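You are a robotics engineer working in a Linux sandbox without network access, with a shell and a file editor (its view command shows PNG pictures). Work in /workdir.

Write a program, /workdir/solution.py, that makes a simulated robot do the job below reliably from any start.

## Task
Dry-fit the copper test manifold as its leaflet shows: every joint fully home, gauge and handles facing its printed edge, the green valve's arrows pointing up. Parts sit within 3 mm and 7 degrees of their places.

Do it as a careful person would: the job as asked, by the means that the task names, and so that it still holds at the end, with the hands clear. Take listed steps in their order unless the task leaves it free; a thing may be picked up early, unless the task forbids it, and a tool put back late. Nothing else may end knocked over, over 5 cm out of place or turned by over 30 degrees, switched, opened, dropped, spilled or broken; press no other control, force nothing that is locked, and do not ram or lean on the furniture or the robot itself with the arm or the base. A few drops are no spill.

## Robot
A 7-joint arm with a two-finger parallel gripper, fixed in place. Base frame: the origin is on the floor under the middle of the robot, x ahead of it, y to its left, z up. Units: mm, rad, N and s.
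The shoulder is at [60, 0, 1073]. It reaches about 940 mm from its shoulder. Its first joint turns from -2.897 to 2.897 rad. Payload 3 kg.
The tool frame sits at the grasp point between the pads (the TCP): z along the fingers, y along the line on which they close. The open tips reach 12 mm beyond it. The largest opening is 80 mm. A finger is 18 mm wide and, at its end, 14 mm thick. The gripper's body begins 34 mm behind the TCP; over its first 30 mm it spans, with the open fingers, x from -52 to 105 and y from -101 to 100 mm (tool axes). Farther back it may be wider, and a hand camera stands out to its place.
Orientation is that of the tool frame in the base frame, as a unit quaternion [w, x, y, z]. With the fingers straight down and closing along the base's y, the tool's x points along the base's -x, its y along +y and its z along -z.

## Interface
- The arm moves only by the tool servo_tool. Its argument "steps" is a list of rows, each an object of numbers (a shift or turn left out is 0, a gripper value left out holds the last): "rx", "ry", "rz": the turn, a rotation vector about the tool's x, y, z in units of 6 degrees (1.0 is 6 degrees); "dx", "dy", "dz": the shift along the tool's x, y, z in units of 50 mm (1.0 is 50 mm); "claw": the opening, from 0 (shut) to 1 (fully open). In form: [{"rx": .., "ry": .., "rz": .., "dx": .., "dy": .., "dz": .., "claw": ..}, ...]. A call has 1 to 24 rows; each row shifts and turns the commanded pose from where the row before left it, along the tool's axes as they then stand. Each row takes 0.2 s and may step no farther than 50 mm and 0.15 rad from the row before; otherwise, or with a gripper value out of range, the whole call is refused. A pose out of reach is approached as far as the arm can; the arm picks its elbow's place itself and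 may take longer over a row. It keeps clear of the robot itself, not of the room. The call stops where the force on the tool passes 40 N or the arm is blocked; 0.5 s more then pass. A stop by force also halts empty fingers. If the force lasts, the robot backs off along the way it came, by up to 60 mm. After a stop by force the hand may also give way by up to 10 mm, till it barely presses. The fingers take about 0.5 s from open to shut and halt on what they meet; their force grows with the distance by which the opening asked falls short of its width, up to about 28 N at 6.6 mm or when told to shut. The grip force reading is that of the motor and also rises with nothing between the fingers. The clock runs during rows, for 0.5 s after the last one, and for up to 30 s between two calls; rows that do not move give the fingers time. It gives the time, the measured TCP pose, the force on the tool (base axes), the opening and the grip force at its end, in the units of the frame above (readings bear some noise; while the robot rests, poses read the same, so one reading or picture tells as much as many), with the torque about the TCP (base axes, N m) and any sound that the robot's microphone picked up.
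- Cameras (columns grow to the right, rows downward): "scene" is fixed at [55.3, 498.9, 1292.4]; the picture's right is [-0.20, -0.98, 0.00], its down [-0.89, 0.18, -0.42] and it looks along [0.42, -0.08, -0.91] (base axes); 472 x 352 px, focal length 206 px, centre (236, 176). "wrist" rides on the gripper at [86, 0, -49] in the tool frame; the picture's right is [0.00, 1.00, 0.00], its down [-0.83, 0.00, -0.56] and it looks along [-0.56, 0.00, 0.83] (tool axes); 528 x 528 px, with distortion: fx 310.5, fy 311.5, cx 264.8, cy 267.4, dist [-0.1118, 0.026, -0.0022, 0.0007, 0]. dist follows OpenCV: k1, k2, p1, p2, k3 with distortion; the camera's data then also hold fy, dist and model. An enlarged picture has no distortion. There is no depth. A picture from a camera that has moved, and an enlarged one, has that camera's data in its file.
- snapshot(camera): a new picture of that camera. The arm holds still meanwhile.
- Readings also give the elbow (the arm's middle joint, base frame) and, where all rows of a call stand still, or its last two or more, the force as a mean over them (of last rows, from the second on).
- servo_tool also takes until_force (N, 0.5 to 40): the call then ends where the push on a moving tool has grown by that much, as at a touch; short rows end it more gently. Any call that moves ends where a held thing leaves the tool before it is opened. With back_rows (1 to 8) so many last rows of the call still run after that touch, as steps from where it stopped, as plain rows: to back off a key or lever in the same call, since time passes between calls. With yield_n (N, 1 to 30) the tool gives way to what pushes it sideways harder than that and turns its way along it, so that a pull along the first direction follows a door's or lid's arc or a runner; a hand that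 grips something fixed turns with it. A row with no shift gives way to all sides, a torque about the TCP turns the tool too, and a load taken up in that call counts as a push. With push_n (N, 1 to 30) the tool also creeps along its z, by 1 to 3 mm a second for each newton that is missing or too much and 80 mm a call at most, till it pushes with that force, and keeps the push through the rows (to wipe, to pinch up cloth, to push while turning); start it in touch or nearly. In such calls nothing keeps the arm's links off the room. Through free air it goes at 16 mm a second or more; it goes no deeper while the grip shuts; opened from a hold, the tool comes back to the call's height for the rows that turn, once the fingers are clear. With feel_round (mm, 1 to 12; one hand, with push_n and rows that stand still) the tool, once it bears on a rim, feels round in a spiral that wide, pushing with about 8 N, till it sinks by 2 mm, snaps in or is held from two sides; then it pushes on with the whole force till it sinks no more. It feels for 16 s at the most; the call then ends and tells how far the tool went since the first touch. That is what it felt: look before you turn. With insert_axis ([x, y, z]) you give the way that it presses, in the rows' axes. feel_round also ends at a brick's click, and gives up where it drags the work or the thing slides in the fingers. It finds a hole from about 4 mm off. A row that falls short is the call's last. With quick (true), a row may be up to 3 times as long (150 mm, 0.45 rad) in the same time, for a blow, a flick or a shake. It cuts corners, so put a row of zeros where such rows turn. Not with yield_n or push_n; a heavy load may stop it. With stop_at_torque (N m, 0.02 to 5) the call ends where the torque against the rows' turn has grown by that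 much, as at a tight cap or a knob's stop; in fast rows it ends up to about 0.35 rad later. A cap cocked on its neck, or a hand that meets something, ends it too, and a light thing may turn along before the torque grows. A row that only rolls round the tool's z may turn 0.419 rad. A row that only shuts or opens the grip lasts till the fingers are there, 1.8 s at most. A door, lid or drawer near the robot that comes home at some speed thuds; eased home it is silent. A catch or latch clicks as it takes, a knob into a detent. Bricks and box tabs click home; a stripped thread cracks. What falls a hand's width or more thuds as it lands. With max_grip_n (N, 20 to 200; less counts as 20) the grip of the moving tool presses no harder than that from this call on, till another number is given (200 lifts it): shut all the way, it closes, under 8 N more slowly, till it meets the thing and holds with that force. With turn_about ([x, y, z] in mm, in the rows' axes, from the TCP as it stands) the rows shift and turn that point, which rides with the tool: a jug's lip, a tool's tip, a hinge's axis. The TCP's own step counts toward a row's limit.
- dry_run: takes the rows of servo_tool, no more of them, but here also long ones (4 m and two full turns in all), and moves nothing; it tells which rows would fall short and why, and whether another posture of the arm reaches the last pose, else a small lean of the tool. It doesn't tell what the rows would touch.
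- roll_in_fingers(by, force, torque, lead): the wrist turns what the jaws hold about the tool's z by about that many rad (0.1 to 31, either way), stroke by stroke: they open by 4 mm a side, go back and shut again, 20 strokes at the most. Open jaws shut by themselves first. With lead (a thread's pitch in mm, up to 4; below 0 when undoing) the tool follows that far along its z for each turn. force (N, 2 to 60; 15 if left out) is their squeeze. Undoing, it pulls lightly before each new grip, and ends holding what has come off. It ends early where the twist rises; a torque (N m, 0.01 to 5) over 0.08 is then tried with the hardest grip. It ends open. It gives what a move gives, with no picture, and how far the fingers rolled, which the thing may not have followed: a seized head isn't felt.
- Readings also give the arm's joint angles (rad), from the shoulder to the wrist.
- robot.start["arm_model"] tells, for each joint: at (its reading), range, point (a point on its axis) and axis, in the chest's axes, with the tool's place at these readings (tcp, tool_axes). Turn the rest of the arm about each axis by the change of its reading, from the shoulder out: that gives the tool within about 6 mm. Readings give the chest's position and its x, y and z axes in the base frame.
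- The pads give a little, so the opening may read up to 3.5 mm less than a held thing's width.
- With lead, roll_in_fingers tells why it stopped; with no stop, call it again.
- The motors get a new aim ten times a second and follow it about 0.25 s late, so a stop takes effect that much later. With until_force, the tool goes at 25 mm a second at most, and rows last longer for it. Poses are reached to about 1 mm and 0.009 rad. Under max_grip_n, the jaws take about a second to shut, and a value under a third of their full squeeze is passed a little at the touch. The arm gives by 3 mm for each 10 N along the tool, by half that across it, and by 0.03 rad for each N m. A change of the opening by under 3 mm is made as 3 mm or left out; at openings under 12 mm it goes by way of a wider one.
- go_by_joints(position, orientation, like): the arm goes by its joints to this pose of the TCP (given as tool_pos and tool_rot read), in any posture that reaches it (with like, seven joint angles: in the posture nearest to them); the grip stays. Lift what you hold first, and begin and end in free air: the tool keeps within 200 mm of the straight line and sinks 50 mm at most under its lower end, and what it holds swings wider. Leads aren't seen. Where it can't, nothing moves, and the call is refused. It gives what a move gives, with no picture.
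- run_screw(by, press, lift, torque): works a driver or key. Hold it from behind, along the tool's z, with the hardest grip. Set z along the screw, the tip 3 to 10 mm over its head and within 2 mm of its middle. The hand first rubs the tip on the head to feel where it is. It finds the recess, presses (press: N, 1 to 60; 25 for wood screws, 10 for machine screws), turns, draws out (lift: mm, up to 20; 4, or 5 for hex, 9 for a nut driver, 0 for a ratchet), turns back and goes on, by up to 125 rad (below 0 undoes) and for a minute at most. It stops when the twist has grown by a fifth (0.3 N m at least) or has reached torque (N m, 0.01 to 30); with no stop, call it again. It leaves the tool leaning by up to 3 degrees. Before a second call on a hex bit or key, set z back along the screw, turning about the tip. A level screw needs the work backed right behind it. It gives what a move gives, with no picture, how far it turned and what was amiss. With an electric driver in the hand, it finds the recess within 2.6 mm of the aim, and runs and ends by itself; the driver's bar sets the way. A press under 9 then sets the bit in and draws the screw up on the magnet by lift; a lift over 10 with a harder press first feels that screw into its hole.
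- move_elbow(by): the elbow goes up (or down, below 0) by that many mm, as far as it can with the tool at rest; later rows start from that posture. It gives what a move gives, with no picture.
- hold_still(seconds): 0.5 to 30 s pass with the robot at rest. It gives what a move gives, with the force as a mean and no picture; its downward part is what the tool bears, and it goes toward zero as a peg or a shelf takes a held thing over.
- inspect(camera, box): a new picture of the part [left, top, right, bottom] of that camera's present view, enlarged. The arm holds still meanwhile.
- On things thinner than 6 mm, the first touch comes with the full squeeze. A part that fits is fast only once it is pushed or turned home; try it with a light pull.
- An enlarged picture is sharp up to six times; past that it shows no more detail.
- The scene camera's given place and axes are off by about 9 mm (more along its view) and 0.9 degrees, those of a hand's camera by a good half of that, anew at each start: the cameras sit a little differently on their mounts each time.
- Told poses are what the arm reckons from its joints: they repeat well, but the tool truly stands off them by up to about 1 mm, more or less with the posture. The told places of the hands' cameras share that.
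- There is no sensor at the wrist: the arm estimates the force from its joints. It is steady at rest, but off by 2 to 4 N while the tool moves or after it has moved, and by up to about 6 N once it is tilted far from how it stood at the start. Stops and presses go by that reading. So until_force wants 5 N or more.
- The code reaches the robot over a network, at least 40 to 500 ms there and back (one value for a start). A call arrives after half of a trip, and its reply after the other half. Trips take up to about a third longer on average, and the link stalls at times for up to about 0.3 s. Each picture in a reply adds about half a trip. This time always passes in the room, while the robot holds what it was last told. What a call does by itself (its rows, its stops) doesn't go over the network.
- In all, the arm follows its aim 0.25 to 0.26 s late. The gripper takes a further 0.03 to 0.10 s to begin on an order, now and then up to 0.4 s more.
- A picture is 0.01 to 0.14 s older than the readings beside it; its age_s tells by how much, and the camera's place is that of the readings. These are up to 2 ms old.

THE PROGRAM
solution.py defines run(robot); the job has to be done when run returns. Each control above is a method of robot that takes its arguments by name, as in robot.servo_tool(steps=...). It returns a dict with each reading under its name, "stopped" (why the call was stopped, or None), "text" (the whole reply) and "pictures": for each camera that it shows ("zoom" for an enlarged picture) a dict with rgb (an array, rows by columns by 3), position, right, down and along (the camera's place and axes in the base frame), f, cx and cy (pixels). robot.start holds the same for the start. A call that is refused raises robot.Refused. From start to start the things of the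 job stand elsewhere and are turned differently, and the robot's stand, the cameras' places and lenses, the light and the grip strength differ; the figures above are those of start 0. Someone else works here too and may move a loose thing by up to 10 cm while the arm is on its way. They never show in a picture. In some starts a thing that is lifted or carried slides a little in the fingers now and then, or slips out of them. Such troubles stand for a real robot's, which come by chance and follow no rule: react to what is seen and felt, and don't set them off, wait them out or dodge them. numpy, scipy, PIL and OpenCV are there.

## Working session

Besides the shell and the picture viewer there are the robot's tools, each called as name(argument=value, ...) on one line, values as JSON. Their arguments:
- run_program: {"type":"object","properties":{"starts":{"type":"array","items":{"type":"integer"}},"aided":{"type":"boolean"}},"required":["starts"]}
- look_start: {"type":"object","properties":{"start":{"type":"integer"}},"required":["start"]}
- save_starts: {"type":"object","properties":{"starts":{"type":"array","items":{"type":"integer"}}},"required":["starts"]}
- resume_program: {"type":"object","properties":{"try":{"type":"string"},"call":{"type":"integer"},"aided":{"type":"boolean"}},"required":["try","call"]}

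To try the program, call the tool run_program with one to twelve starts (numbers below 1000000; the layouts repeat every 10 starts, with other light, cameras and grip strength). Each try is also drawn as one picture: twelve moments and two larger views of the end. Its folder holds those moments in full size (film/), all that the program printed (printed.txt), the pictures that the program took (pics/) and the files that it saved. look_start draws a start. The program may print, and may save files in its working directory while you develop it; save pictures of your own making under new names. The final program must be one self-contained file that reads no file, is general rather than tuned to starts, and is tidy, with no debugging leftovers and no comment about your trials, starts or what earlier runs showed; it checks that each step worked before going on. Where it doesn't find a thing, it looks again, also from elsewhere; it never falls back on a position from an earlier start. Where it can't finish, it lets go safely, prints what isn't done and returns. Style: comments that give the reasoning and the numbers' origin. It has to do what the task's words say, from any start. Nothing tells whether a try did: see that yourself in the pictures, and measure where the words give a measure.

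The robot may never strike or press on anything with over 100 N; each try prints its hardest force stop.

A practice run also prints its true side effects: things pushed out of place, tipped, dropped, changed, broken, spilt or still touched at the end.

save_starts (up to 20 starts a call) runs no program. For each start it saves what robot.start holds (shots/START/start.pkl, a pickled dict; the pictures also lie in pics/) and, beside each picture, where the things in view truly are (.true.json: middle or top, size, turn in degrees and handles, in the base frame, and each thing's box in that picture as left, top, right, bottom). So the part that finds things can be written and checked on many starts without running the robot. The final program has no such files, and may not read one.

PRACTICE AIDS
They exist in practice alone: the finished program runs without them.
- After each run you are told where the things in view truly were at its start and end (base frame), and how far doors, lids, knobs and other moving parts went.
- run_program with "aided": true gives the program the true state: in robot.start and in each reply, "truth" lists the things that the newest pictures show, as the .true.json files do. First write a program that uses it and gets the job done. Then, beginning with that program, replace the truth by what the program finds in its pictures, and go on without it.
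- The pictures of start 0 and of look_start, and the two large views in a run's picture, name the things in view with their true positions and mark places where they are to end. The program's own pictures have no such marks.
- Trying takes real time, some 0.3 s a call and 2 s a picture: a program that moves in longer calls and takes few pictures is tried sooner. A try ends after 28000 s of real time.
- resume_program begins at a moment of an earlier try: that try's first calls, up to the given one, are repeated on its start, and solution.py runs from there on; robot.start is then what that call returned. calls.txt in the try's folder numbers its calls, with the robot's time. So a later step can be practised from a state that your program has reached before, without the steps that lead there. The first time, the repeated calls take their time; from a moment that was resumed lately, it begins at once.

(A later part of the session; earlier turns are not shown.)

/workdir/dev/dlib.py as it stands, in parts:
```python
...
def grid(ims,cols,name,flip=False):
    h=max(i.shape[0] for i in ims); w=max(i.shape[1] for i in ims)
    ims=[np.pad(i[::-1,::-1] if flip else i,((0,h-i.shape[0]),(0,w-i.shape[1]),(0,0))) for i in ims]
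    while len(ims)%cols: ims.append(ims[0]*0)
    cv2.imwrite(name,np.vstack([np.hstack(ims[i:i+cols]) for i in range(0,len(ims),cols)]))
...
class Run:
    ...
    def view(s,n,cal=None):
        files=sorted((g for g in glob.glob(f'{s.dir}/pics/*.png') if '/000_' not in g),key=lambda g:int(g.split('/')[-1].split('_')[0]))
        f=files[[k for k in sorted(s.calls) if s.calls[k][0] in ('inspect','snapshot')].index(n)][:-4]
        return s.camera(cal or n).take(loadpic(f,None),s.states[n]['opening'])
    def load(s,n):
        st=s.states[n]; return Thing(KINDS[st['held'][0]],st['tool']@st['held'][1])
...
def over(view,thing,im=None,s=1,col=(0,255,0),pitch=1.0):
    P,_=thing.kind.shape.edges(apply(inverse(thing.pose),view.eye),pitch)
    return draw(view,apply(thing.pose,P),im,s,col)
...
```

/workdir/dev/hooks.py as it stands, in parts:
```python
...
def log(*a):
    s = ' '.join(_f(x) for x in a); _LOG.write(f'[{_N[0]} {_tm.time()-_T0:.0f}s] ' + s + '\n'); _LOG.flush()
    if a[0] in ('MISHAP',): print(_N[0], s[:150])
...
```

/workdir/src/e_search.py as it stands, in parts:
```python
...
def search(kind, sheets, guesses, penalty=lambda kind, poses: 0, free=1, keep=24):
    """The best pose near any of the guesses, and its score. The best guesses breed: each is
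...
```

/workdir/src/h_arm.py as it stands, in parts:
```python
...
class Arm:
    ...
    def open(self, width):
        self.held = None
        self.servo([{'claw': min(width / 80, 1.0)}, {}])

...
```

View /workdir/runs/014_start25/film.png

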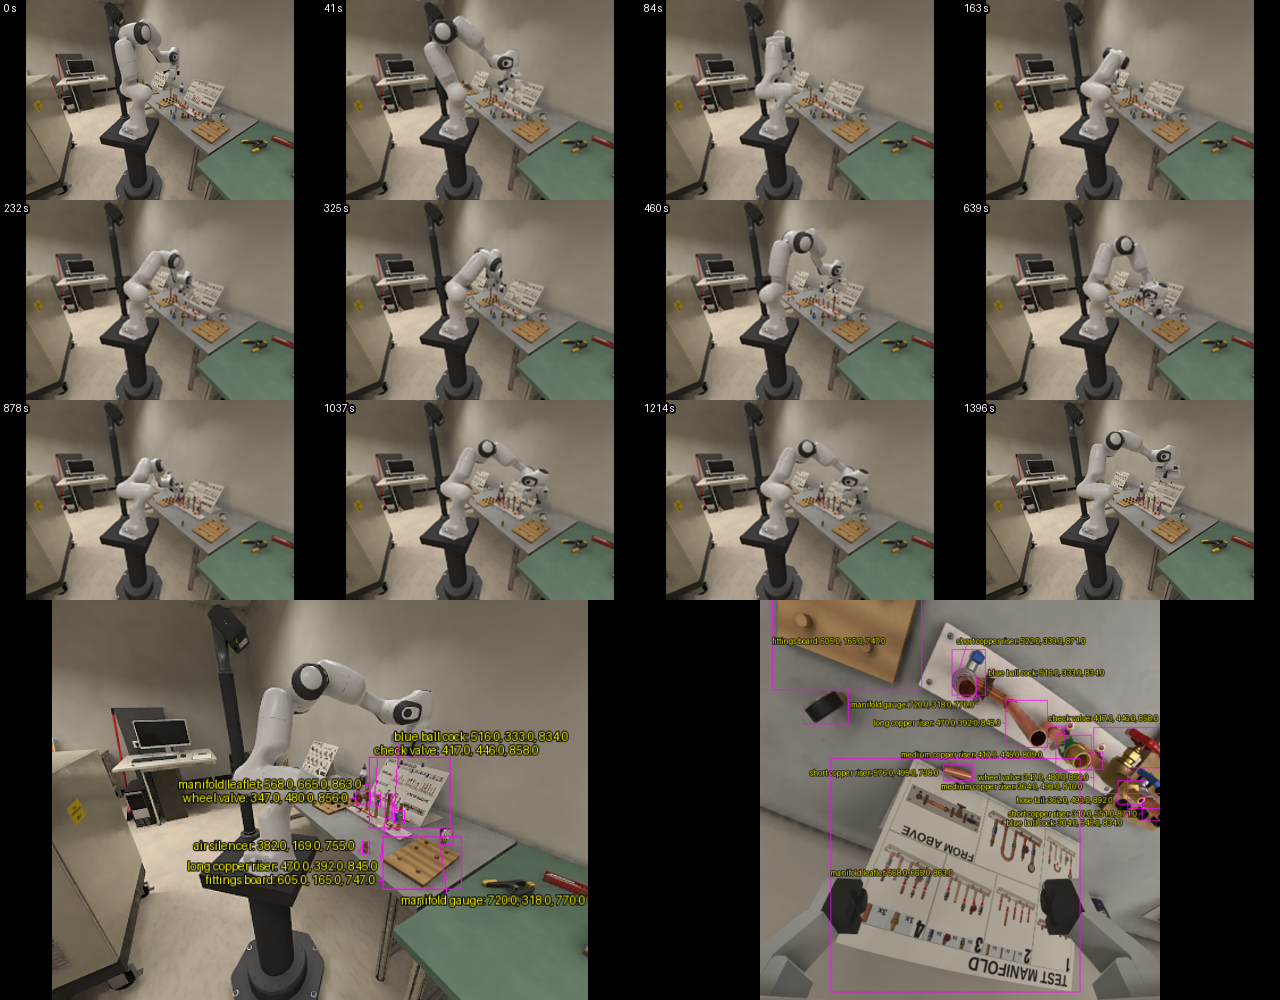

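```bash
cd /workdir; grep -n "^def \|^class \|^    def " src/e_search.py src/f_scene.py src/c_view.py; sed -n '/^def in_hand/,/^def /p' src/*.py; sed -n '/^def polish/,/^def /p' src/*.py; sed -n '/^def on_joint/,/^def \|^class /p' src/*.py; awk '/^\[(36[5-9]|37[0-9]) /' runs/014_start25/log.txt | cut -c1-330; sed -n 368,392p runs/014_start25/calls.txt | cut -c1-200
```

```text
src/e_search.py:8:def sphere(n):
src/e_search.py:18:def looks_of(kind, faces=110, edges=90):
src/e_search.py:42:class Evidence:
src/e_search.py:46:    def __init__(self, view, known):
src/e_search.py:57:    def maps(self, kind, blur):
src/e_search.py:69:    def spots(self, P, points, slack):
src/e_search.py:79:    def facing(self, kind, poses):
src/e_search.py:84:    def score(self, kind, poses, blur):
src/e_search.py:97:    def tally(self, thing):
src/e_search.py:107:def search(kind, sheets, guesses, penalty=lambda kind, poses: 0, free=1, keep=24):
src/e_search.py:115:    def judge(poses, blur):
src/e_search.py:134:def outline_in(view, kind, known, pitch):
src/e_search.py:139:    def outline(T):
src/e_search.py:147:def polish(thing, views, known, prior, spreads, about=None, close_to=None, within=0.5):
src/e_search.py:157:    def moved(x):
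src/e_search.py:170:def volume(sheets, colours, frame, low, high, pitch):
src/e_search.py:188:def peaks(field, frame, low, pitch, least):
src/e_search.py:196:def guesses_at(kind, colour, seeds, turns):
src/e_search.py:204:def any_heading(n):
src/f_scene.py:13:def find_manifold(views):
src/f_scene.py:29:def bench_tint(views):
src/f_scene.py:37:def pad_edges(opening):
src/f_scene.py:47:def calibrate(camera, manifold, views, pad_views):
src/f_scene.py:50:    def place(x):
src/f_scene.py:53:    def sight(view):
src/f_scene.py:69:def arrow_vote(valve, views, known):
src/f_scene.py:90:def in_hand(held, view):
src/f_scene.py:108:def on_joint(part, views, known):
src/f_scene.py:121:class Scene:
src/f_scene.py:124:    def __init__(self, manifold):
src/f_scene.py:129:    def bench(self):
src/f_scene.py:132:    def things(self, *without):
src/f_scene.py:136:    def forget(self, part):
src/f_scene.py:140:    def wanted(self, kind):
src/f_scene.py:143:    def local(self, points):
src/f_scene.py:146:    def off_row(self, points):
src/f_scene.py:151:    def find_furniture(self, views):
src/f_scene.py:177:    def map_bench(self, views):
src/f_scene.py:190:    def rested(self, part, views, known):
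src/f_scene.py:199:    def identify(self, seed, colour, views):
src/f_scene.py:242:    def shows(self, thing, views, instead_of=None):
src/f_scene.py:249:    def review(self, views, middle, size):
src/c_view.py:5:def told_pose(picture):
src/c_view.py:10:def ramp(value, zero, one):
src/c_view.py:14:class Camera:
src/c_view.py:17:    def __init__(self, in_tool):
src/c_view.py:22:    def take(self, picture, opening):
src/c_view.py:37:class View:
src/c_view.py:40:    def __init__(self, camera, rgb, K, told, usable, opening):
src/c_view.py:47:    def pose(self):
src/c_view.py:51:    def eye(self):
src/c_view.py:55:    def matrix(self):
src/c_view.py:58:    def pixels(self, points):
src/c_view.py:63:    def project(self, points):
src/c_view.py:66:    def rays(self, uv):
src/c_view.py:70:    def inside(self, uv, margin=1):
src/c_view.py:73:    def scale(self, point):
src/c_view.py:77:    def clear(self, pad=1.5):
src/c_view.py:85:    def sees(self, points):
src/c_view.py:88:    def resized(self, gain, low=0, high=None):
src/c_view.py:99:    def around(self, point, radius, scale):
src/c_view.py:105:    def tint(self):
src/c_view.py:111:    def colours(self):
src/c_view.py:137:    def tones(self):
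src/c_view.py:143:    def grain(self):
src/c_view.py:151:    def render(self, things):
src/c_view.py:176:def sample(image, uv):
src/c_view.py:185:class Sight:
src/c_view.py:189:    def __init__(self, view, outline, place):
src/c_view.py:192:    def nearest_edges(self, uv, normal, spread):
src/c_view.py:209:def align(sights, start, prior, spreads, within=0.5):
src/c_view.py:243:def motion(x):
def in_hand(held, view):
    """How a part really sits in the hand (a pose in the tool's frame). The pads hold it square to
    themselves, but it may have slid down between them, or swivelled. One picture tells little
    of depth, and a false swivel can make up for small errors of the model; so a changed pose
    has to be clearly better, by edges that were a whole millimetre off."""
    tool, down = view.tool, -view.tool[2, :3] * (X + Z)
    options = []
    for slide in (0, 3, 6, 10, 15):
        for swivel in (0, 0.12, -0.12, 0.3, -0.3):
            start = Thing(held.kind, tool @ pose(rot(Y * swivel), slide * down) @ held.pose)
            found = polish(start, [view], [], [1.2, 0.6, 1.5, 0.015, 0.025, 0.03], (2, 1, 0.5), tool, within=1)
            options.append((found.merit - 0.03 * bool(slide or swivel) - 0.004 * slide - 0.2 * abs(swivel), found))
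    _, best = max(options, key=lambda option: option[0])
    change = inverse(tool) @ best.pose @ inverse(held.pose)  # dev
    log('load', change[:3, 3], np.degrees(rotvec(change[:3, :3])), options[0][1].merit, best.merit)  # dev
    return Thing(held.kind, inverse(tool) @ best.pose, best.merit)


def on_joint(part, views, known):
def polish(thing, views, known, prior, spreads, about=None, close_to=None, within=0.5):
    """Lays the thing's edges on those in the views. `prior` holds how far it may shift along the
    axes of the frame `about` (else the base's, at its centre) and turn about them. Gives the new
    thing; its merit is the share of its edges that were met. With `close_to`, only the edges round
    that point are used."""
    kind = thing.kind
    centre, reach = (thing.centre, kind.shape.reach) if close_to is None else (close_to, 30)
    about = pose(p=centre) if about is None else about
    inner = inverse(about) @ thing.pose

    def moved(x):
        return about @ motion(x) @ inner

    sights = []
    for view in views:
        view = view.around(centre, reach + 8, min(view.scale(centre), 4.0))
        outline = outline_in(view, kind, known, max(1.5, reach / 50))
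        sights.append(Sight(view, lambda x, outline=outline: outline(moved(x)),
                            lambda x, into=inverse(view.pose): into @ moved(x)))
    x, met = align(sights, np.zeros(6), prior, spreads, within)
    return Thing(kind, moved(x), met)


def volume(sheets, colours, frame, low, high, pitch):
def on_joint(part, views, known):
    """How a fitted part really sits: it may stand high in its joint, or be turned any way."""
    kind = part.kind
    sheets = [Evidence(view.around(part.centre, kind.shape.reach * 1.6 + 10, 1.2), known) for view in views]
    turns = np.eye(3) if kind is BEND else any_heading(500)
    guesses = pose(turns @ part.pose[:3, :3], part.pose[:3, 3] + np.outer(RANDOM.uniform(-8, JOINT, 500), Z))
    found, _ = search(kind, sheets, guesses, free=[0.5, 0.5, 1, 0.2, 0.2, 1])
    options = [polish(Thing(kind, T), views, known, [2, 2, 3, 0.03, 0.03, 0.1], (2, 1.2, 0.6)) for T in (part.pose, found)]
    scores = [np.mean([sheet.score(kind, option.pose[None], 0.8) for sheet in sheets]) * option.merit for option in options]
    log('   options', scores, [o.merit for o in options])  # dev
    return options[int(scores[1] > 1.05 * scores[0])]


class Scene:
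[365 459s]    options (338.46 347.65) (0.83 0.85)
[365 459s] verify the short riser over socket 1 [-0.79 -0.98 -0.48] [-0.48 -1.09] 0.00 0.83 0.89 T:[0.1 0.1 0.4] yaw - tilt 1/1 T:[-1.7 -0.2 -0. ] yaw - tilt 1/0
[365 459s] ===== the short riser over socket 5 724.10
[369 463s] examine short riser [-402.  -39.    9.] ((short riser [-403.  -39.    8.] 0.86 (((short 661 0.88)) 2.00 0.95) T:[-0.2 -0.2  0.2] yaw - tilt 90/90))
[369 464s] move True 4.37 16.00 [37. -0. 16.] lean (12 79)
[371 467s] pick [-0.02 -0.1  -0.29] 0.89 0.92 1.00 0.94 T:[-0.2 -0.1  0.4] yaw - tilt 90/91
[375 469s] grip 15.00 16.00 [-0.1  -0.65 -0.64]
368 734.7 s servo_tool
369 734.9 s inspect
370 740.5 s servo_tool
371 740.8 s inspect
372 742.4 s servo_tool
373 743.9 s servo_tool
374 746.0 s servo_tool
375 747.8 s servo_tool
376 749.1 s servo_tool
377 752.0 s servo_tool
378 757.5 s servo_tool
379 758.6 s servo_tool
380 760.4 s servo_tool
381 760.6 s inspect
382 762.0 s servo_tool
383 762.2 s inspect
384 764.0 s servo_tool
385 764.2 s inspect
386 765.8 s servo_tool
387 766.7 s servo_tool
388 770.0 s servo_tool
389 771.4 s servo_tool
390 773.3 s servo_tool
391 774.8 s servo_tool
392 777.1 s servo_tool
```

```bash
cd /workdir; cat dev/dlib.py | sed -n 1,101p; cat dev/hooks.py; ls runs/014_start25/pics | sed -n '/^3[678]/p'
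```

```text
import pickle,json,glob,sys,time
def log(*a,**k): print(*[np.round(x,2) if isinstance(x,(float,np.ndarray,np.floating)) else x for x in a],flush=True)
for _f in sorted(glob.glob('/workdir/src/*.py')): exec(compile(open(_f).read(),_f,'exec'))
np.set_printoptions(suppress=True,precision=2,linewidth=170)
def draw(view,pts,im=None,s=2,col=(0,255,0),cam=False):
    if im is None: im=cv2.resize(view.rgb[:,:,::-1],None,fx=s,fy=s,interpolation=cv2.INTER_CUBIC)
    uv=view.pixels(pts) if cam else view.project(pts)
    for u in uv[view.inside(uv)]:
        cv2.circle(im,tuple(int(round(c)) for c in ((u+0.5)*s-0.5)*4),3,col,-1,cv2.LINE_AA,2)
    return im
def grid(ims,cols,name,flip=False):
    h=max(i.shape[0] for i in ims); w=max(i.shape[1] for i in ims)
    ims=[np.pad(i[::-1,::-1] if flip else i,((0,h-i.shape[0]),(0,w-i.shape[1]),(0,0))) for i in ims]
    while len(ims)%cols: ims.append(ims[0]*0)
    cv2.imwrite(name,np.vstack([np.hstack(ims[i:i+cols]) for i in range(0,len(ims),cols)]))
CAM = pose([[0, -.8266, -.5627], [1, 0, 0], [0, -.5627, .8266]], [85.9, 0, -48.3])
def loadcal(f,cam=None):
    cam=cam or Camera(CAM); vs=[]
    for tag,p,R,w,q,pic in pickle.load(open(f,'rb')):
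        v=cam.take(pic,w); v.tag=tag; v.q=q; v.wide=pic.get('dist') is not None; vs.append(v)
    return cam,vs
def freefit(views,build,x0,prior,spreads,pitch=1.5,occl=None,rounds=3,verbose=False):
    """build(x,view)->(shape,T camera-from-model); dimensions may depend on x"""
    x=np.array(x0,float); x0=x.copy(); prior=np.array(prior,float)
    for spread in spreads:
      for _ in range(rounds):
        H=np.diag(1/prior**2); g=(x0-x)/prior**2; res=[]
        for v in views:
            def pts(x):
                sh,T=build(x,v); eye=inverse(T)[:3,3]
                f=[s.edges(eye,pitch) for s in sh.solids]
                return sh,T,eye,np.vstack([a for a,b in f]),np.vstack([b for a,b in f])
            sh,T,eye,P,Tn=pts(x)
            aside=0.05*unit(np.cross(P-eye,Tn))
            seen=~(sh.hides(eye,P+aside)&sh.hides(eye,P-aside))
            seen&=v.inside(v.pixels(apply(T,P)),4)
            if occl: seen&=~occl(v,apply(T,P))
            if seen.sum()<5: continue
            uv=v.pixels(apply(T,P[seen])); al=unit(v.pixels(apply(T,P[seen]+0.2*Tn[seen]))-uv); n=np.column_stack([-al[:,1],al[:,0]])
            scale=v.K[0,0]/apply(T,P[seen])[:,2].mean(); width=max(spread*scale,0.8)
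            off,w=Sight(v,None,None).nearest_edges(uv,n,width)
            res.append(np.median(np.abs(off[w>0.5]))/scale if (w>0.5).any() else np.nan)
            w=w/(1+(off/(0.7*width))**2)**2/max(0.6*scale,1.5)**2
            J=np.zeros((len(uv),len(x)))
            for i in range(len(x)):
                if prior[i]<1e-5: continue
                for sg in (1,-1):
                    d=np.zeros(len(x)); d[i]=sg*prior[i]*1e-4
                    _,T2,_,P2,_=pts(x+d)
                    if len(P2)==len(P):
                        J[:,i]=((v.pixels(apply(T2,P2[seen]))-uv)*n).sum(1)/d[i]; break
            J[np.abs(J).max(1)>1e4]=0
            H+=J.T@(J*w[:,None]); g+=J.T@(w*off)
        C=np.linalg.inv(H); x+=C@g
      if verbose: print(spread,x,np.array(res))
    return x,np.sqrt(np.diag(C)),np.array(res)
def six(x): return pose(rot(x[3:6]),x[:3])
def ortho(v,O,u,w,ur,wr,s=6,step=10,marks=None):
    """metric picture of the plane through O with axes u (right), w (up)"""
    U=np.arange(ur[0],ur[1],1/s); W=np.arange(wr[1],wr[0],-1/s)
    P=np.array(O,float)+U[None,:,None]*u+W[:,None,None]*w
    im=np.ascontiguousarray(sample(v.rgb,v.project(P))[:,:,::-1]); ov=im.copy()
    for a in range(int(np.ceil(ur[0]/step))*step,int(ur[1])+1,step):
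        x=int(round((a-ur[0])*s)); cv2.line(ov,(x,0),(x,len(W)),(255,255,0),1); cv2.putText(im,str(a),(x+1,len(W)-3),0,0.33,(0,255,255),1);cv2.putText(ov,str(a),(x+1,len(W)-3),0,0.33,(0,255,255),1)
    for a in range(int(np.ceil(wr[0]/step))*step,int(wr[1])+1,step):
        y=int(round((wr[1]-a)*s)); cv2.line(ov,(0,y),(len(U),y),(255,255,0),1); cv2.putText(im,str(a),(1,y-2),0,0.33,(0,255,255),1);cv2.putText(ov,str(a),(1,y-2),0,0.33,(0,255,255),1)
    return cv2.addWeighted(im,0.65,ov,0.35,0)
def loadpic(f,m):
    j=json.load(open(f+'.json')); j['rgb']=cv2.imread(f+'.png')[:,:,::-1].copy(); return j
def survey(s):
    cam,vs=loadcal(f'/workdir/runs/009_start{s}/cal.pkl'); cam.error,cam.cast,M=pickle.load(open('/workdir/dev/cal9.pkl','rb'))[s]
    return cam,[v for v in vs if v.wide],M
KINDS={k.name:k for k in PARTS+(MANIFOLD,PIPE_BOARD,FITTINGS_BOARD,LEAFLET)}
class Run:
    def __init__(s,name):
        s.dir=glob.glob(f'/workdir/runs/{name}*')[0]; s.states={}; s.calls={}
        with open(s.dir+'/states.pkl','rb') as h:
            while True:
                try: n,m,a,st=pickle.load(h)
                except EOFError: break
                s.states[n]=st; s.calls[n]=(m,a)
        s.start=pickle.load(open(s.dir+'/start.pkl','rb'))
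    def camera(s,n):
        st=s.states[n]; c=Camera(st['in_tool']); c.error=st['error']; c.cast=st['cast']; return c
    def view(s,n,cal=None):
        files=sorted((g for g in glob.glob(f'{s.dir}/pics/*.png') if '/000_' not in g),key=lambda g:int(g.split('/')[-1].split('_')[0]))
        f=files[[k for k in sorted(s.calls) if s.calls[k][0] in ('inspect','snapshot')].index(n)][:-4]
        return s.camera(cal or n).take(loadpic(f,None),s.states[n]['opening'])
    def load(s,n):
        st=s.states[n]; return Thing(KINDS[st['held'][0]],st['tool']@st['held'][1])
    def scene(s,n):
        st=s.states[n]; sc=Scene(Thing(MANIFOLD,st['manifold']))
        sc.furniture=[Thing(KINDS[k],T) for k,T in st['furniture']]; sc.loose=[Thing(KINDS[k],T,m) for k,T,m in st['loose']]
        sc.fitted={SLOTS[i]:Thing(SLOTS[i].kind,T) for i,T in st['fitted']}
        try: sc.places=np.load(s.dir+'/places.npy')
        except Exception: pass
        return sc
def over(view,thing,im=None,s=1,col=(0,255,0),pitch=1.0):
    P,_=thing.kind.shape.edges(apply(inverse(thing.pose),view.eye),pitch)
    return draw(view,apply(thing.pose,P),im,s,col)
def tr(t): return ''


# ---- development hooks
import pickle as _pk, time as _tm, sys as _sy
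cv2.setNumThreads(1)
np.set_printoptions(suppress=True, precision=2, linewidth=200)
_LOG = open('log.txt', 'w'); _T0 = _tm.time(); _EV = []; _JOB = []; _TR = [None]; _N = [0]
def _f(x):
    if isinstance(x, (float, np.floating)): return f'{x:.2f}'
    if isinstance(x, (list, tuple)): return '(' + ' '.join(_f(y) for y in x) + ')'
    return str(x)
def log(*a):
    s = ' '.join(_f(x) for x in a); _LOG.write(f'[{_N[0]} {_tm.time()-_T0:.0f}s] ' + s + '\n'); _LOG.flush()
    if a[0] in ('MISHAP',): print(_N[0], s[:150])
_NAMES = {'short copper riser':'short riser','medium copper riser':'medium riser','long copper riser':'long riser','blue ball cock':'ball cock','air silencer':'silencer','manifold gauge':'gauge'}
def tr(thing):
    T = _TR[0]
    if not T: return ''
    T = T['things'] if isinstance(T, dict) else T
    c = [t for t in T if _NAMES.get(t['name'], t['name']) == thing.kind.name]
    if not c: return 'T:none'
    t = min(c, key=lambda t: np.linalg.norm(thing.centre - t['centre']))
    d = np.array(t['centre']) - thing.centre
    return 'T:%s yaw %s tilt %d/%d' % (d.round(1), '-' if thing.kind.spins else round(float(np.degrees(wrap(np.radians(t['yaw']) - heading(thing.pose[:3, 0])))), 1), t['tilt'], round(np.degrees(angle_between(thing.pose[:3, 2], Z))))
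def trace(arm, args):
    r = arm.now
    if r['stopped'] and 'until_force' not in args and 'push_n' not in args or 'heard' in r['text'] or 'short' in r['text']:
        log('  reply', r['stopped'], r['text'].split(']]')[-1][-200:].strip())
def _state(job):
    sc, arm = job.scene, job.arm
    d = dict(error=arm.camera.error, cast=arm.camera.cast, in_tool=arm.camera.in_tool, opening=arm.opening, tool=arm.tool, q=arm.now['joint angles'],
             held=arm.held and (arm.held.kind.name, arm.held.pose.copy()), refused=list(arm.planner.refused))
    if sc: d.update(manifold=sc.manifold.pose, furniture=[(t.kind.name, t.pose) for t in sc.furniture], loose=[(t.kind.name, t.pose, t.merit) for t in sc.loose],
                    fitted=[(SLOTS.index(s), t.pose) for s, t in sc.fitted.items()])
    return d
class _Spy:
    def __init__(s, robot): s._r = robot; s.start = robot.start; s.Refused = robot.Refused
    def __getattr__(s, name):
        f = getattr(s._r, name)
        def g(**k):
            _N[0] += 1
            if _JOB:
                with open('states.pkl', 'ab') as h: _pk.dump((_N[0], name, k if name != 'servo_tool' else {a: b for a, b in k.items() if a != 'steps'}, _state(_JOB[0])), h)
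            r = f(**k)
            if 'truth' in r and name in ('inspect', 'snapshot'):
                _TR[0] = r['truth']
                with open('truth.pkl', 'ab') as h: _pk.dump((_N[0], r['truth']), h)
            return r
        return g
_init = Job.__init__
def _new(self, robot): _init(self, _Spy(robot)); _JOB.append(self); _pk.dump({k: v for k, v in robot.start.items() if k != 'pictures'}, open('start.pkl', 'wb'))
Job.__init__ = _new
def report(job):
    sc = job.scene; np.save('places.npy', sc.places)
    log('furniture', [(t.kind.name, sc.local(t.pose[:3, 3])[:2].round(), round(t.merit, 2)) for t in sc.furniture], len(sc.places))
    for t in sc.loose: log('  ', t.kind.name, sc.local(t.centre).round(), round(np.degrees(angle_between(t.pose[:3, 2], Z))), t.merit)
def finish(job):
    print('fitted', len(job.scene.fitted) if job.scene else None, 'calls', _N[0], 'real', round(_tm.time() - _T0), 'cpu', round(_tm.process_time()))
368_zoom.json
368_zoom.png
370_zoom.json
370_zoom.png
378_zoom.json
378_zoom.png
380_zoom.json
380_zoom.png
383_zoom.json
383_zoom.png
386_zoom.json
386_zoom.png
389_zoom.json
389_zoom.png
```

```bash
cd /workdir; export OMP_NUM_THREADS=1 OPENBLAS_NUM_THREADS=1; cat > dev/w.py <<'E'
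exec(open('/workdir/dev/dlib.py').read())
r=Run('014_start25')
ims=[]
for n in (371,381,383,385):
    v=r.view(n)
    if r.states[n]['held']: ims.append(cv2.resize(over(v,r.load(n)),None,fx=.9,fy=.9))
    else: ims.append(cv2.resize(v.rgb[:,:,::-1].copy(),None,fx=.9,fy=.9))
grid(ims,2,'view/a.png')
for n in range(375,389):
    st=r.states[n]; print(n,r.calls[n],round(st['opening'],2),st['tool'][:3,3].round(),st['tool'][:3,2].round(2),st['tool'][:3,1].round(2))
E
python dev/w.py
```

```text
375 ('servo_tool', {}) 28.7 [ 95. 713. 747.] [ 0.09 -0.2  -0.97] [-0.62 -0.78  0.1 ]
376 ('servo_tool', {}) 15.0 [ 95. 712. 746.] [ 0.09 -0.2  -0.98] [-0.62 -0.78  0.1 ]
377 ('servo_tool', {}) 14.7 [ 95. 712. 791.] [ 0.09 -0.2  -0.97] [-0.62 -0.78  0.1 ]
378 ('servo_tool', {}) 14.7 [  94.  700. 1039.] [ 0.09 -0.2  -0.97] [-0.62 -0.78  0.1 ]
379 ('servo_tool', {}) 14.7 [ 513.  370. 1042.] [-0.72  0.62 -0.3 ] [-0.67 -0.74  0.07]
380 ('servo_tool', {}) 14.7 [ 530.  332. 1041.] [-0.69  0.7  -0.19] [-0.71 -0.7  -0.01]
381 ('inspect', {'camera': 'wrist', 'box': [33, 37, 473, 477]}) 14.7 [529. 332. 931.] [-0.68  0.7  -0.19] [-0.72 -0.7  -0.01]
382 ('servo_tool', {}) 14.7 [529. 332. 931.] [-0.68  0.7  -0.19] [-0.72 -0.7  -0.01]
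383 ('inspect', {'camera': 'wrist', 'box': [48, 66, 441, 459]}) 14.7 [529. 330. 926.] [-0.7   0.69 -0.18] [-0.71 -0.7   0.03]
384 ('servo_tool', {}) 14.7 [529. 330. 926.] [-0.7   0.69 -0.18] [-0.71 -0.7   0.03]
385 ('inspect', {'camera': 'wrist', 'box': [32, 36, 455, 459]}) 14.7 [529. 331. 937.] [-0.67  0.67 -0.33] [-0.72 -0.7   0.04]
386 ('servo_tool', {}) 14.7 [529. 331. 937.] [-0.67  0.67 -0.33] [-0.72 -0.7   0.04]
387 ('servo_tool', {}) 14.7 [530. 330. 948.] [-0.69  0.68 -0.26] [-0.71 -0.7   0.04]
388 ('servo_tool', {'until_force': 7}) 14.7 [530. 331. 939.] [-0.68  0.68 -0.25] [-0.71 -0.7   0.04]
```

View /workdir/view/a.png

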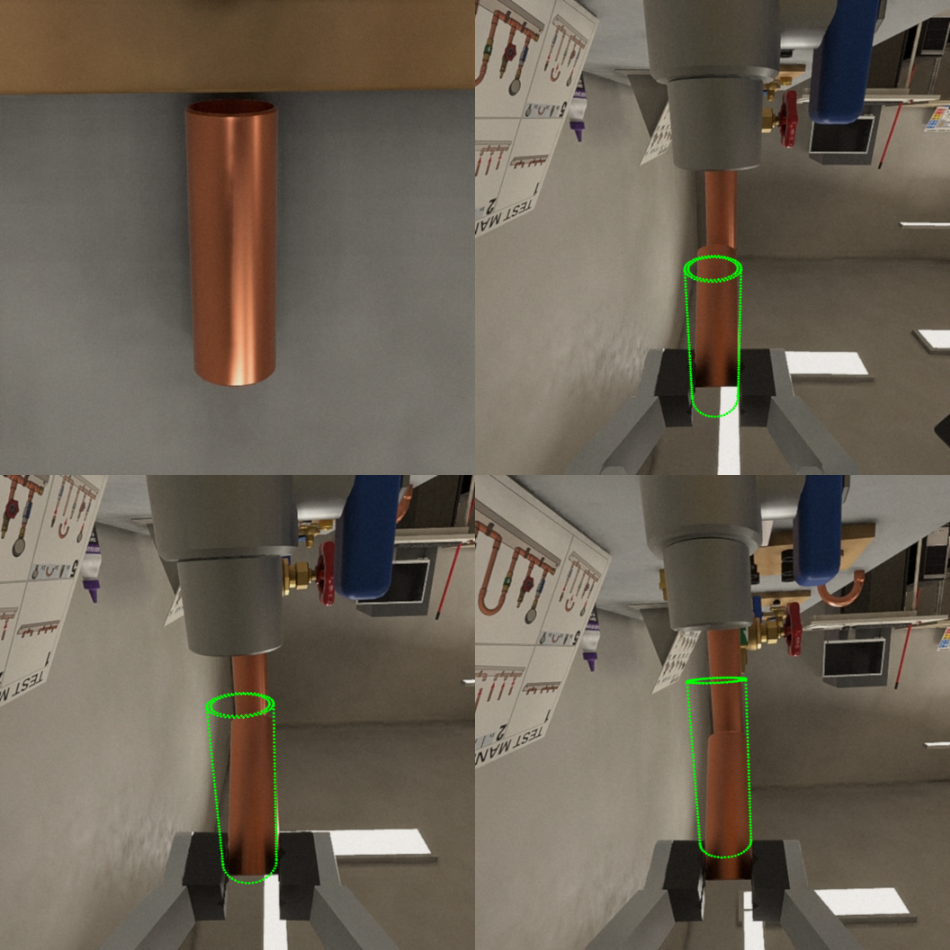

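```bash
cd /workdir; python - <<'E'
import glob,re,collections
import numpy as np
d=collections.defaultdict(list)
for f in sorted(glob.glob('runs/01[2-4]*/log.txt')):
    kind=None; L=open(f).read().split('\n')
    for i,l in enumerate(L):
        m=re.search(r'\] examine (\w+ ?[a-z]*) \[',l)
        if m: kind=m.group(1).strip()
        if '] load ' in l:
            a,b=map(float,l.split()[-2:]); d[kind].append((b,a,f[5:16],l.split()[0],L[i+1].split('T:')[-1]))
for k,v in d.items():
    v.sort(); print(k,len(v),np.percentile([x[0] for x in v],[5,25,50]).round(2))
    for x in v[:3]: print('     ',x)
E
cat src/g_plan.py
```

```text
check valve 26 [0.9  0.92 0.96]
      (0.89, 0.89, '014_start36', '[383', '[-1.7 -0.  -0.8] yaw - tilt 1/1')
      (0.9, 0.9, '013_start23', '[357', '[-0.2  0.1  0.3] yaw - tilt 0/0')
      (0.9, 0.9, '014_start36', '[385', '[-1.8  0.1 -0.4] yaw - tilt 0/0')
wheel valve 24 [0.84 0.87 0.88]
      (0.8, 0.8, '012_start20', '[88', '[-0.  -1.1  0.1] yaw -0.3 tilt 3/2')
      (0.84, 0.84, '013_start29', '[311', '[ 0.2  0.2 -0.1] yaw 0.2 tilt 0/1')
      (0.85, 0.85, '012_start20', '[311', '[1.  0.2 0.1] yaw -0.0 tilt 1/0')
short riser 126 [0.94 0.97 0.98]
      (0.52, 0.39, '014_start25', '[381', '[-13.   11.8  13.5] yaw - tilt 48/2')
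      (0.64, 0.35, '014_start25', '[385', '[-13.3  13.1  32.7] yaw - tilt 40/5')
      (0.67, 0.46, '014_start25', '[383', '[-9.9  8.4 23. ] yaw - tilt 48/9')
medium riser 54 [0.87 0.94 0.97]
      (0.87, 0.87, '012_start20', '[193', '[0.1 0.2 1.2] yaw - tilt 0/1')
      (0.87, 0.87, '012_start20', '[195', '[0.7 0.4 1.9] yaw - tilt 0/0')
      (0.87, 0.87, '013_start21', '[180', '[-0.4  0.9  0.4] yaw - tilt 1/1')
long riser 26 [0.92 0.96 0.97]
      (0.91, 0.91, '012_start21', '[211', '[-0.6 -0.2  0.1] yaw - tilt 0/0')
      (0.91, 0.91, '012_start21', '[213', '[-0.2 -0.7 -0.1] yaw - tilt 0/0')
      (0.96, 0.96, '012_start42', '[214', '[-2.2 -0.8  0.5] yaw - tilt 0/0')
ball cock 52 [0.73 0.78 0.84]
      (0.69, 0.69, '012_start28', '[289', '[ 0.8 -0.7 -0.1] yaw -1.0 tilt 0/1')
      (0.7, 0.7, '012_start28', '[287', '[ 0.4 -1.4 -0.3] yaw -1.0 tilt 0/0')
      (0.73, 0.73, '012_start28', '[314', '[-0.6 -0.4 -0.7] yaw 0.2 tilt 0/0')
hose tail 23 [0.88 0.92 0.94]
      (0.86, 0.86, '014_start25', '[454', '[-0.  -1.7  0.6] yaw - tilt 0/0')
      (0.88, 0.88, '014_start25', '[452', '[-1.2 -0.1  0.8] yaw - tilt 0/0')
      (0.91, 0.91, '012_start42', '[83', '[-0.3 -1.3 -0.2] yaw - tilt 0/0')
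silencer 25 [0.78 0.83 0.95]
      (0.75, 0.75, '014_start25', '[88', '[-0.2 -0.   0.2] yaw - tilt 0/0')
      (0.78, 0.63, '013_start29', '[117', '[ 0.2 -0.8 -0.4] yaw - tilt 1/6')
      (0.78, 0.78, '012_start42', '[531', '[-0.8 -0.  -0. ] yaw - tilt 1/0')
gauge 19 [0.82 0.88 0.91]
      (0.81, 0.81, '013_start21', '[516', '[0.9 1.6 0.5] yaw 0.5 tilt 1/0')
      (0.82, 0.82, '013_start21', '[514', '[ 1.2  0.9 -0.3] yaw 0.1 tilt 1/2')
      (0.82, 0.82, '013_start23', '[533', '[ 1.  -0.5  1.2] yaw -0.2 tilt 2/0')
return bend 23 [0.91 0.94 0.95]
      (0.86, 0.86, '014_start25', '[62', '[ 0.4 -1.2  0. ] yaw 0.0 tilt 1/0')
      (0.91, 0.91, '012_start42', '[60', '[ 0.1 -0.4  0.3] yaw -179.7 tilt 1/1')
      (0.93, 0.5, '012_start28', '[585', '[-0.1 -0.9  0.6] yaw 178.6 tilt 4/3')


# ----------------------------------------------------------------------------- planning

PALM_SHAPE = Shape(PALM)
PALM_POINTS = PALM_SHAPE.skin(11)
FINGER_POINTS = Shape(fingers(2)).skin(4.5)
PLAY = 13.0         # how much wider than a part the fingers open to go round it
LIFT = 46.0         # a part goes straight up and down by so much, out of a cup or onto a joint
CLOSE = 5.0         # a push begins so far from the part
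STAND_OFF = 70.0    # from so far back along the fingers, the hand camera looks straight at a part


def hand_points(opening):
    """Points on the fingers at one opening or several."""
    return FINGER_POINTS + np.multiply.outer(np.asarray(opening) / 2 - 1, np.sign(FINGER_POINTS[:, 1:2]) * Y)


class Grips:
    """All ways to hold one kind of part: tool poses in its frame, with widths, openings and costs."""

    def __init__(self, kind):
        columns = zip(*(self.on_site(kind, site) for site in kind.sites))
        self.poses, self.widths, self.costs = (np.concatenate(column) for column in columns)
        self.openings = np.minimum(self.widths + PLAY, 80)
        self.levers = kind.heft * np.cross(apply(inverse(self.poses), kind.balance[None])[:, 0], Y)

    @staticmethod
    def on_site(kind, site):
        length, axis = np.linalg.norm(site.b - site.a), unit(site.b - site.a)
        if site.across is None:
            closings = rot(np.outer(np.arange(1 if kind.spins else 16) * np.pi / 8, axis)) @ frame_along(axis)[:, 0]
        else:
            closings = [site.across, -site.across]
        stops = site.a + np.outer(np.linspace(-3, length + 3, int(min(length, 60) / 4.5) + 3), axis)
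        poses, costs = [], []
        for y in closings:
            for z in rot(np.outer(np.arange(32) * np.pi / 16, y)) @ frame_along(y)[:, 0]:
                # Only a part that may have to be turned over is ever held from below.
                if z[2] > 0.2 and kind is not CHECK:
                    continue
                # Stopping short of the middle lets the tips clear the bench beside a lying part.
                aside = z - (z @ axis) * axis
                for short in (0, 3, 5.6, 8.2) if np.linalg.norm(aside) > 0.5 else (0,):
                    poses.append(pose(np.column_stack([np.cross(y, z), y, z]), stops - short * unit(aside)))
                    costs.append(np.full(len(stops), site.cost + 0.04 * short))
        poses, costs = np.concatenate(poses), np.concatenate(costs)

        # The pads span x from -8.3 to 8.3 and z from -5.6 to 10.1; their outer millimetre doesn't count.
        spine = apply(inverse(poses), np.linspace(site.a, site.b, int(length) + 1))
        touch = ((np.abs(spine[..., 0]) < 7.4) & (np.abs(spine[..., 2] - 2.25) < 6.9)).sum(1)
        poses, costs = poses[touch >= 6], (costs + 1.2 * ramp(touch, 14, 0))[touch >= 6]

        # Neither the closing fingers nor the palm may meet any other bit of the part.
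        skin, free = kind.shape.skin(3), []
        for chunk in np.array_split(inverse(poses), len(poses) // 400 + 1):
            points = apply(chunk, skin)
            x, y, z = np.abs(points[..., 0]), np.abs(points[..., 1]), points[..., 2]
            outer = (site.width + PLAY) / 2 + np.where(z < -8, 29, 17)
            swept = (x < np.where(z < -8, 12.5, 10.5)) & (z < 13.5) & (y > site.width / 2 + 0.5) & (y < outer)
            swept[z < -28] |= PALM_SHAPE.gap(points[z < -28].T) < 4
            free.append(~swept.any(1))
        free = np.concatenate(free)
        return poses[free], np.full(free.sum(), float(site.width)), costs[free]


grips_of = lru_cache(None)(Grips)


def equivalents(kind, flips=True):
    """The turns that leave a part as it was."""
    spins = pose(rot(np.outer(np.arange(24 if kind.spins else 1) * np.pi / 12, Z)))
    return np.concatenate([spins @ flip for flip in kind.same[:2 if flips else 1]])


def alike(part):
    """All poses that a part may be said to have; if it spins, they include those that lie level."""
    roll = heading(part.pose[2]) if part.kind.spins else 0.0
    return part.pose @ pose(rot(Z * roll)) @ equivalents(part.kind)


# The poses in which a move may find or leave a part, a fee for each, and how much the hand's lean counts there.
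End = namedtuple('End', 'poses fees weight')


class Move:
    """A way to take a part to a goal: the grip (the tool's pose in the part's frame), the part's
    pose as it's taken and as it's put, and what that costs."""

    def __init__(self, part, grips, index, source, goal, cost):
        self.part, self.source, self.goal, self.cost = part, source, goal, cost
        self.grip, self.width, self.opening = grips.poses[index], grips.widths[index], grips.openings[index]


class Planner:
    """Chooses grips, viewpoints and ways that keep the arm clear of what the scene holds."""

    def __init__(self, chain):
        self.chain, self.bench = chain, -np.inf
        self.refused = []       # tool poses that the arm turned out not to reach

    def slack(self, poses, points, things):
        """The room (mm) to spare at each tool pose, for the palm and for these points on the
        fingers and their load. The palm's points are coarser and it swings more, so it needs more."""
        tips, palm = apply(poses, points), apply(poses, PALM_POINTS)
        return np.min([np.minimum(gap(tips, things) - 1, tips[..., 2] - self.bench).min(1),
                       0.7 * (np.minimum(gap(palm, things, 30) - 3, palm[..., 2] - self.bench).min(1) - 4)], 0)

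    def link_slack(self, postures, things):
        """The room to spare between the wrist and forearm, taken as balls of 62 mm, and the things
        or the robot's own column."""
        _, points, axes = self.chain.forward(postures)
        wrist, fore = points[:, 5], unit(points[:, 3] - points[:, 5])
        balls = np.stack([wrist, wrist + 65 * axes[:, 5], wrist - 65 * axes[:, 5], points[:, 6] - 120 * axes[:, 6]]
                         + [wrist + along * fore for along in (80, 160, 240)], 1)
        room = np.minimum(gap(balls, things, 80), balls[..., 2] - self.bench)
        column = np.clip(balls, self.chain.shoulder - 1e3 * Z, self.chain.shoulder + 80 * Z)
        return np.minimum(room.min(1) - 62, np.linalg.norm(balls - column, axis=2)[:, :4].min(1) - 215)

    def reach_costs(self, poses, things):
        """Little where the arm reaches a pose at ease, infinite where it can't."""
        postures, ease = (values[:, 0] for values in self.chain.postures(poses))
        fine = (ease > -0.25) & (self.link_slack(postures, things) > 6)
        for T in self.refused:
            fine &= np.abs(poses - T)[:, :3].dot([150, 150, 150, 1]).max(1) > 50
        return np.where(fine, 6 * (0.5 - ease) ** 2, np.inf)

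    def visit_costs(self, poses, openings, things):
        """The cost of bringing the open hand to each pose along its fingers, if it can also rise
        from there with a load and back out."""
        costs = np.zeros(len(poses))
        for back, up, weight in ((0, 0, 1.5), (1, 0, 0.5), (0, 1, 0), (1 / 3, 0, 0), (2 / 3, 0, 0), (0, 0.5, 0), (1, 1, 0)):
            live = np.flatnonzero(np.isfinite(costs))
            if len(live):
                moved = shifted(poses[live] @ pose(p=-back * STAND_OFF * Z), up * LIFT * Z)
                slack = self.slack(moved, hand_points(openings[live]), things)
                costs[live] += np.where(slack > 4.5 * back + up, weight * np.exp(-np.abs(slack) / 3.5), np.inf)
        live = np.flatnonzero(np.isfinite(costs))
        if len(live):
            both = np.concatenate([poses[live], poses[live] @ pose(p=-STAND_OFF * Z)])
            costs[live] += self.reach_costs(both, things).reshape(2, -1).max(0)
        return costs

    def lean_costs(self, grips, places, weight):
        """For each grip and place of the part, a cost for the hand's lean, and for the lever by
        which the part's weight swivels it between the pads (the wheel valve creeps at 15 mm).
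        It's infinite if the hand would lie flat, reach into the bench or be too far out."""
        up = np.einsum('pj,gjk->gpk', places[:, 2], grips.poses)
        room = self.chain.most_room(*(np.einsum('pij,gj->gpi', places[:, :3], grips.poses[..., k]) for k in (3, 2)))
        corners = np.vstack([box.corners for box in PALM[:4]])
        lowest = np.min([up[..., :3] @ corner for corner in corners], 0) - 4
        lowest = np.minimum(lowest, 12 * up[..., 2] - 9 * np.abs(up[..., 0])) + up[..., 3]
        lean = np.arccos(np.clip(-up[..., 2], -1, 1))
        moment = np.einsum('gpk,gk->gp', up[..., :3], grips.levers)
        costs = weight * ((lean / 0.8) ** 2 + (moment / 14) ** 2) + ramp(room, 0.5, 0) ** 2
        return np.where((lean < 1.65) & (lowest > self.bench) & (room > 0.08), costs, np.inf)

    def plan(self, part, things, goal=None, source=None, limit=9.0):
        """The cheapest Move that takes the part from where it is (or from another End) to the goal,
        or None; without a goal, the cheapest way to take hold of it. Each grip's costs at both
        ends begin as lower bounds. The most promising are worked out in full, till a finished
        grip is near enough to the best bound; the longer that takes, the less it asks."""
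        grips = grips_of(part.kind)
        ends = [source or End(alike(part), 0.0, 0.5)] + ([goal] if goal else [])
        costs = [self.lean_costs(grips, end.poses, end.weight) + end.fees for end in ends]
        known = [np.isinf(cost) for cost in costs]

        def totals(costs):
            return grips.costs + sum(cost.min(1) for cost in costs)

        for enough in np.arange(0.2, 6, 0.1):
            sure = [np.where(done, cost, np.inf) for cost, done in zip(costs, known)]
            best, least = totals(sure).argmin(), totals(sure).min()
            if least < min(totals(costs).min() + enough, limit):
                places = [end.poses[cost[best].argmin()] for end, cost in zip(ends, sure)]
                return Move(part, grips, best, places[0], places[-1], least)
            if totals(costs).min() >= limit:
                return None
            for end, cost, done in zip(ends, costs, known):
                # What each grip would cost with each place, if its other end is at its best. A
                # little chance spreads the work over different grips.
                hope = np.where(done, np.inf, cost + (totals(costs) - np.minimum(cost.min(1), 1e3))[:, None]).ravel()
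                order = np.flatnonzero(hope < min(least, limit))
                order = order[np.argsort(hope[order] + enough * RANDOM.random(len(order)))[:120]]
                g, p = np.unravel_index(order, cost.shape)
                cost[g, p] += self.visit_costs(end.poses[p] @ grips.poses[g], grips.openings[g], things)
                done[g, p] = True
        return None

    def place(self, held, opening, things, goals, fees):
        """The goal that is cheapest for a part already in the hand, or None."""
        tools = goals @ inverse(held.pose)
        costs = fees + angle_between(tools[:, :3, 2], -Z) ** 2
        costs += self.visit_costs(tools, np.full(len(tools), opening), things)
        return goals[costs.argmin()] if np.isfinite(costs.min()) else None

    def plan_push(self, part, way, things):
        """The tool pose from which the shut fingertips, going along `way`, push the part through
        its balance point; None if the hand has no room for that."""
        ahead, middle = unit(way), apply(part.pose, part.kind.balance)
        axes = np.array([ahead, np.cross(Z, ahead), Z])
        skin = (part.skin(3) - middle) @ axes.T
        lane = skin[np.abs(skin[:, 1]) < 16]
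        poses, costs = [], []
        for look in heading(ahead) + np.arange(16) * np.pi / 8:
            for lean in (0, 0.3, -0.3, 0.55, 0.8):
                tips = hand_points(0) @ (axes @ downward(look, lean)).T
                rise = skin[:, 2].min() + 2.5 - tips[:, 2].min()
                tips = tips[tips[:, 2] + rise < lane[:, 2].max() + 3]
                front = tips[tips[:, 0] > tips[:, 0].max() - 3]
                for aside in (0, 4, -4, 8, -8):
                    place = lane[:, 0].min() - CLOSE - front[:, 0].max(), aside - front[:, 1].mean(), rise
                    poses.append(pose(downward(look, lean), middle + place @ axes))
                    costs.append(lean ** 2 + abs(aside) / 8 + 4 / (np.ptp(front[:, 1]) + 4))
        poses, costs = np.array(poses), np.array(costs)
        for share in (0, 1, 0.5, 0.25, 0.75):
            live = np.flatnonzero(np.isfinite(costs))
            costs[live] += self.visit_costs(shifted(poses[live], share * way), np.zeros(len(live)), things + [part] * (share == 0)) / 3
        return poses[costs.argmin()] if np.isfinite(costs.min()) else None

    def viewpoints(self, camera, target, distances, pitches, things, lowest=0.0):
        """Tool poses from which the camera looks at the target, the directions of those looks,
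        and their costs."""
        radial = heading(target - self.chain.shoulder)
        tilt = np.arcsin(camera.in_tool[2, 2])      # how far it looks down when the fingers do
        poses, costs = [], []
        for turn in np.arange(12) * np.pi / 6:
            for pitch in np.radians(pitches):
                R = downward(radial + turn, tilt - pitch)
                for k, distance in enumerate(distances):
                    eye = target - distance * R @ camera.in_tool[:3, 2]
                    poses.append(pose(R, eye - R @ camera.in_tool[:3, 3]))
                    costs.append(0.4 * k)
        poses, costs = np.array(poses), np.array(costs)
        fine = (self.slack(poses, hand_points(80), things) > 18) & (poses[:, 2, 3] > lowest)
        poses, costs = poses[fine], costs[fine]
        if len(poses):
            costs = costs + self.reach_costs(poses, things)
        poses, costs = poses[np.isfinite(costs)], costs[np.isfinite(costs)]
        return poses, poses[:, :3, :3] @ camera.in_tool[:3, 2], costs

    def climb(self, T, height, points, things):
        """Clear legs from a pose up to a height, or None. A hand that leans in under something
        has to back out first."""
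        need, back = min(self.slack(T[None], points, things)[0] - 2, 0), -STAND_OFF * T[:3, 2]
        for way in (0 * back, back, back * (X + Y), 2 * back):
            legs = [line(T, shifted(T, way)), line(shifted(T, way), self.raised(shifted(T, way), height))]
            if all(self.slack(leg, points, things).min() > need for leg in legs):
                return legs

    def passable(self, path, points, things, margin):
        """Whether a path leaves the margin to spare; at its ends there may be less, if that soon grows."""
        slack, steps = self.slack(path, points, things), np.arange(len(path))
        need = np.minimum(max(slack[0], 4) - 1.5 + steps, max(slack[-1], 4) - 1.5 + steps[::-1])
        return (slack > np.minimum(need, margin)).all()

    def ways(self, start, goal, points, things, ceiling):
        """Ways from start to goal that are clear for the hand and its load, the lowest first: up,
        across and down, each leg as a list of poses. Tight ways come last."""
        direct = self.chain.arc(start, goal)
        for margin in (12, 6):
            if len(direct) < 3 or self.passable(direct, points, things, margin):
                yield [direct]
            for height in np.arange(min(start[2, 3], goal[2, 3], ceiling - 30) + 25, ceiling + 25, 28):
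                up, down = (self.climb(T, height, points, things) for T in (start, goal))
                if up and down:
                    across = self.chain.arc(up[-1][-1], down[-1][-1])
                    if self.passable(across, points, things, margin):
                        yield up + [across] + backward(down)

    def routes(self, posture, start, goal, onward, points, things, ceiling):
        """Of the lowest few ways, those that the arm can follow from a posture, and on to the pose
        `onward`; each with the posture in which it ends."""
        for _, legs in zip(range(6), self.ways(start, goal, points, things, ceiling)):
            postures = self.chain.follow(posture, np.concatenate(legs + [line(goal, onward)]))
            if postures is not None:
                room, slack = self.chain.room(postures), self.link_slack(postures, things)
                if room.min() > min(0.05, room[0] - 0.01) and slack.min() > min(0, slack[0] - 3):
                    yield legs, postures[-1]

    def raised(self, T, height):
        """The pose lifted to a height; at the edge of the arm's reach it's also drawn inward."""
        out = (T[:3, 3] - self.chain.shoulder) * [1, 1, 0]
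        lift = max(height - T[2, 3], 0)
        inward = np.clip(np.linalg.norm(out) - 700, 0, 0.6 * max(lift - 80, 0))
        return shifted(T, lift * Z - inward * unit(out))

    def way_up(self, posture, T, points, things, ceiling):
        """A route from a pose to one high over the bench, and its last posture, or None. It ends
        upright if it can; a hand that still leans hangs lower, so it goes higher."""
        azimuth, radius, _, u, v, roll = self.chain.polar(T)
        easy = np.clip(roll, 0.6 - self.chain.high[6], -0.6 - self.chain.low[6])
        for keep, farthest, turn in ((0, 640, easy), (0.5, 560, roll), (1, 480, roll), (0, 520, easy / 2), (1.4, 480, roll)):
            height = ceiling + 80 * min(keep * np.hypot(u, v), 1)
            top = self.chain.cartesian(np.array([[azimuth, np.clip(radius, 420, farthest), height, keep * u, keep * v, turn]]))[0]
            for route in self.routes(posture, T, top, top, points, things, ceiling):
                return route
```

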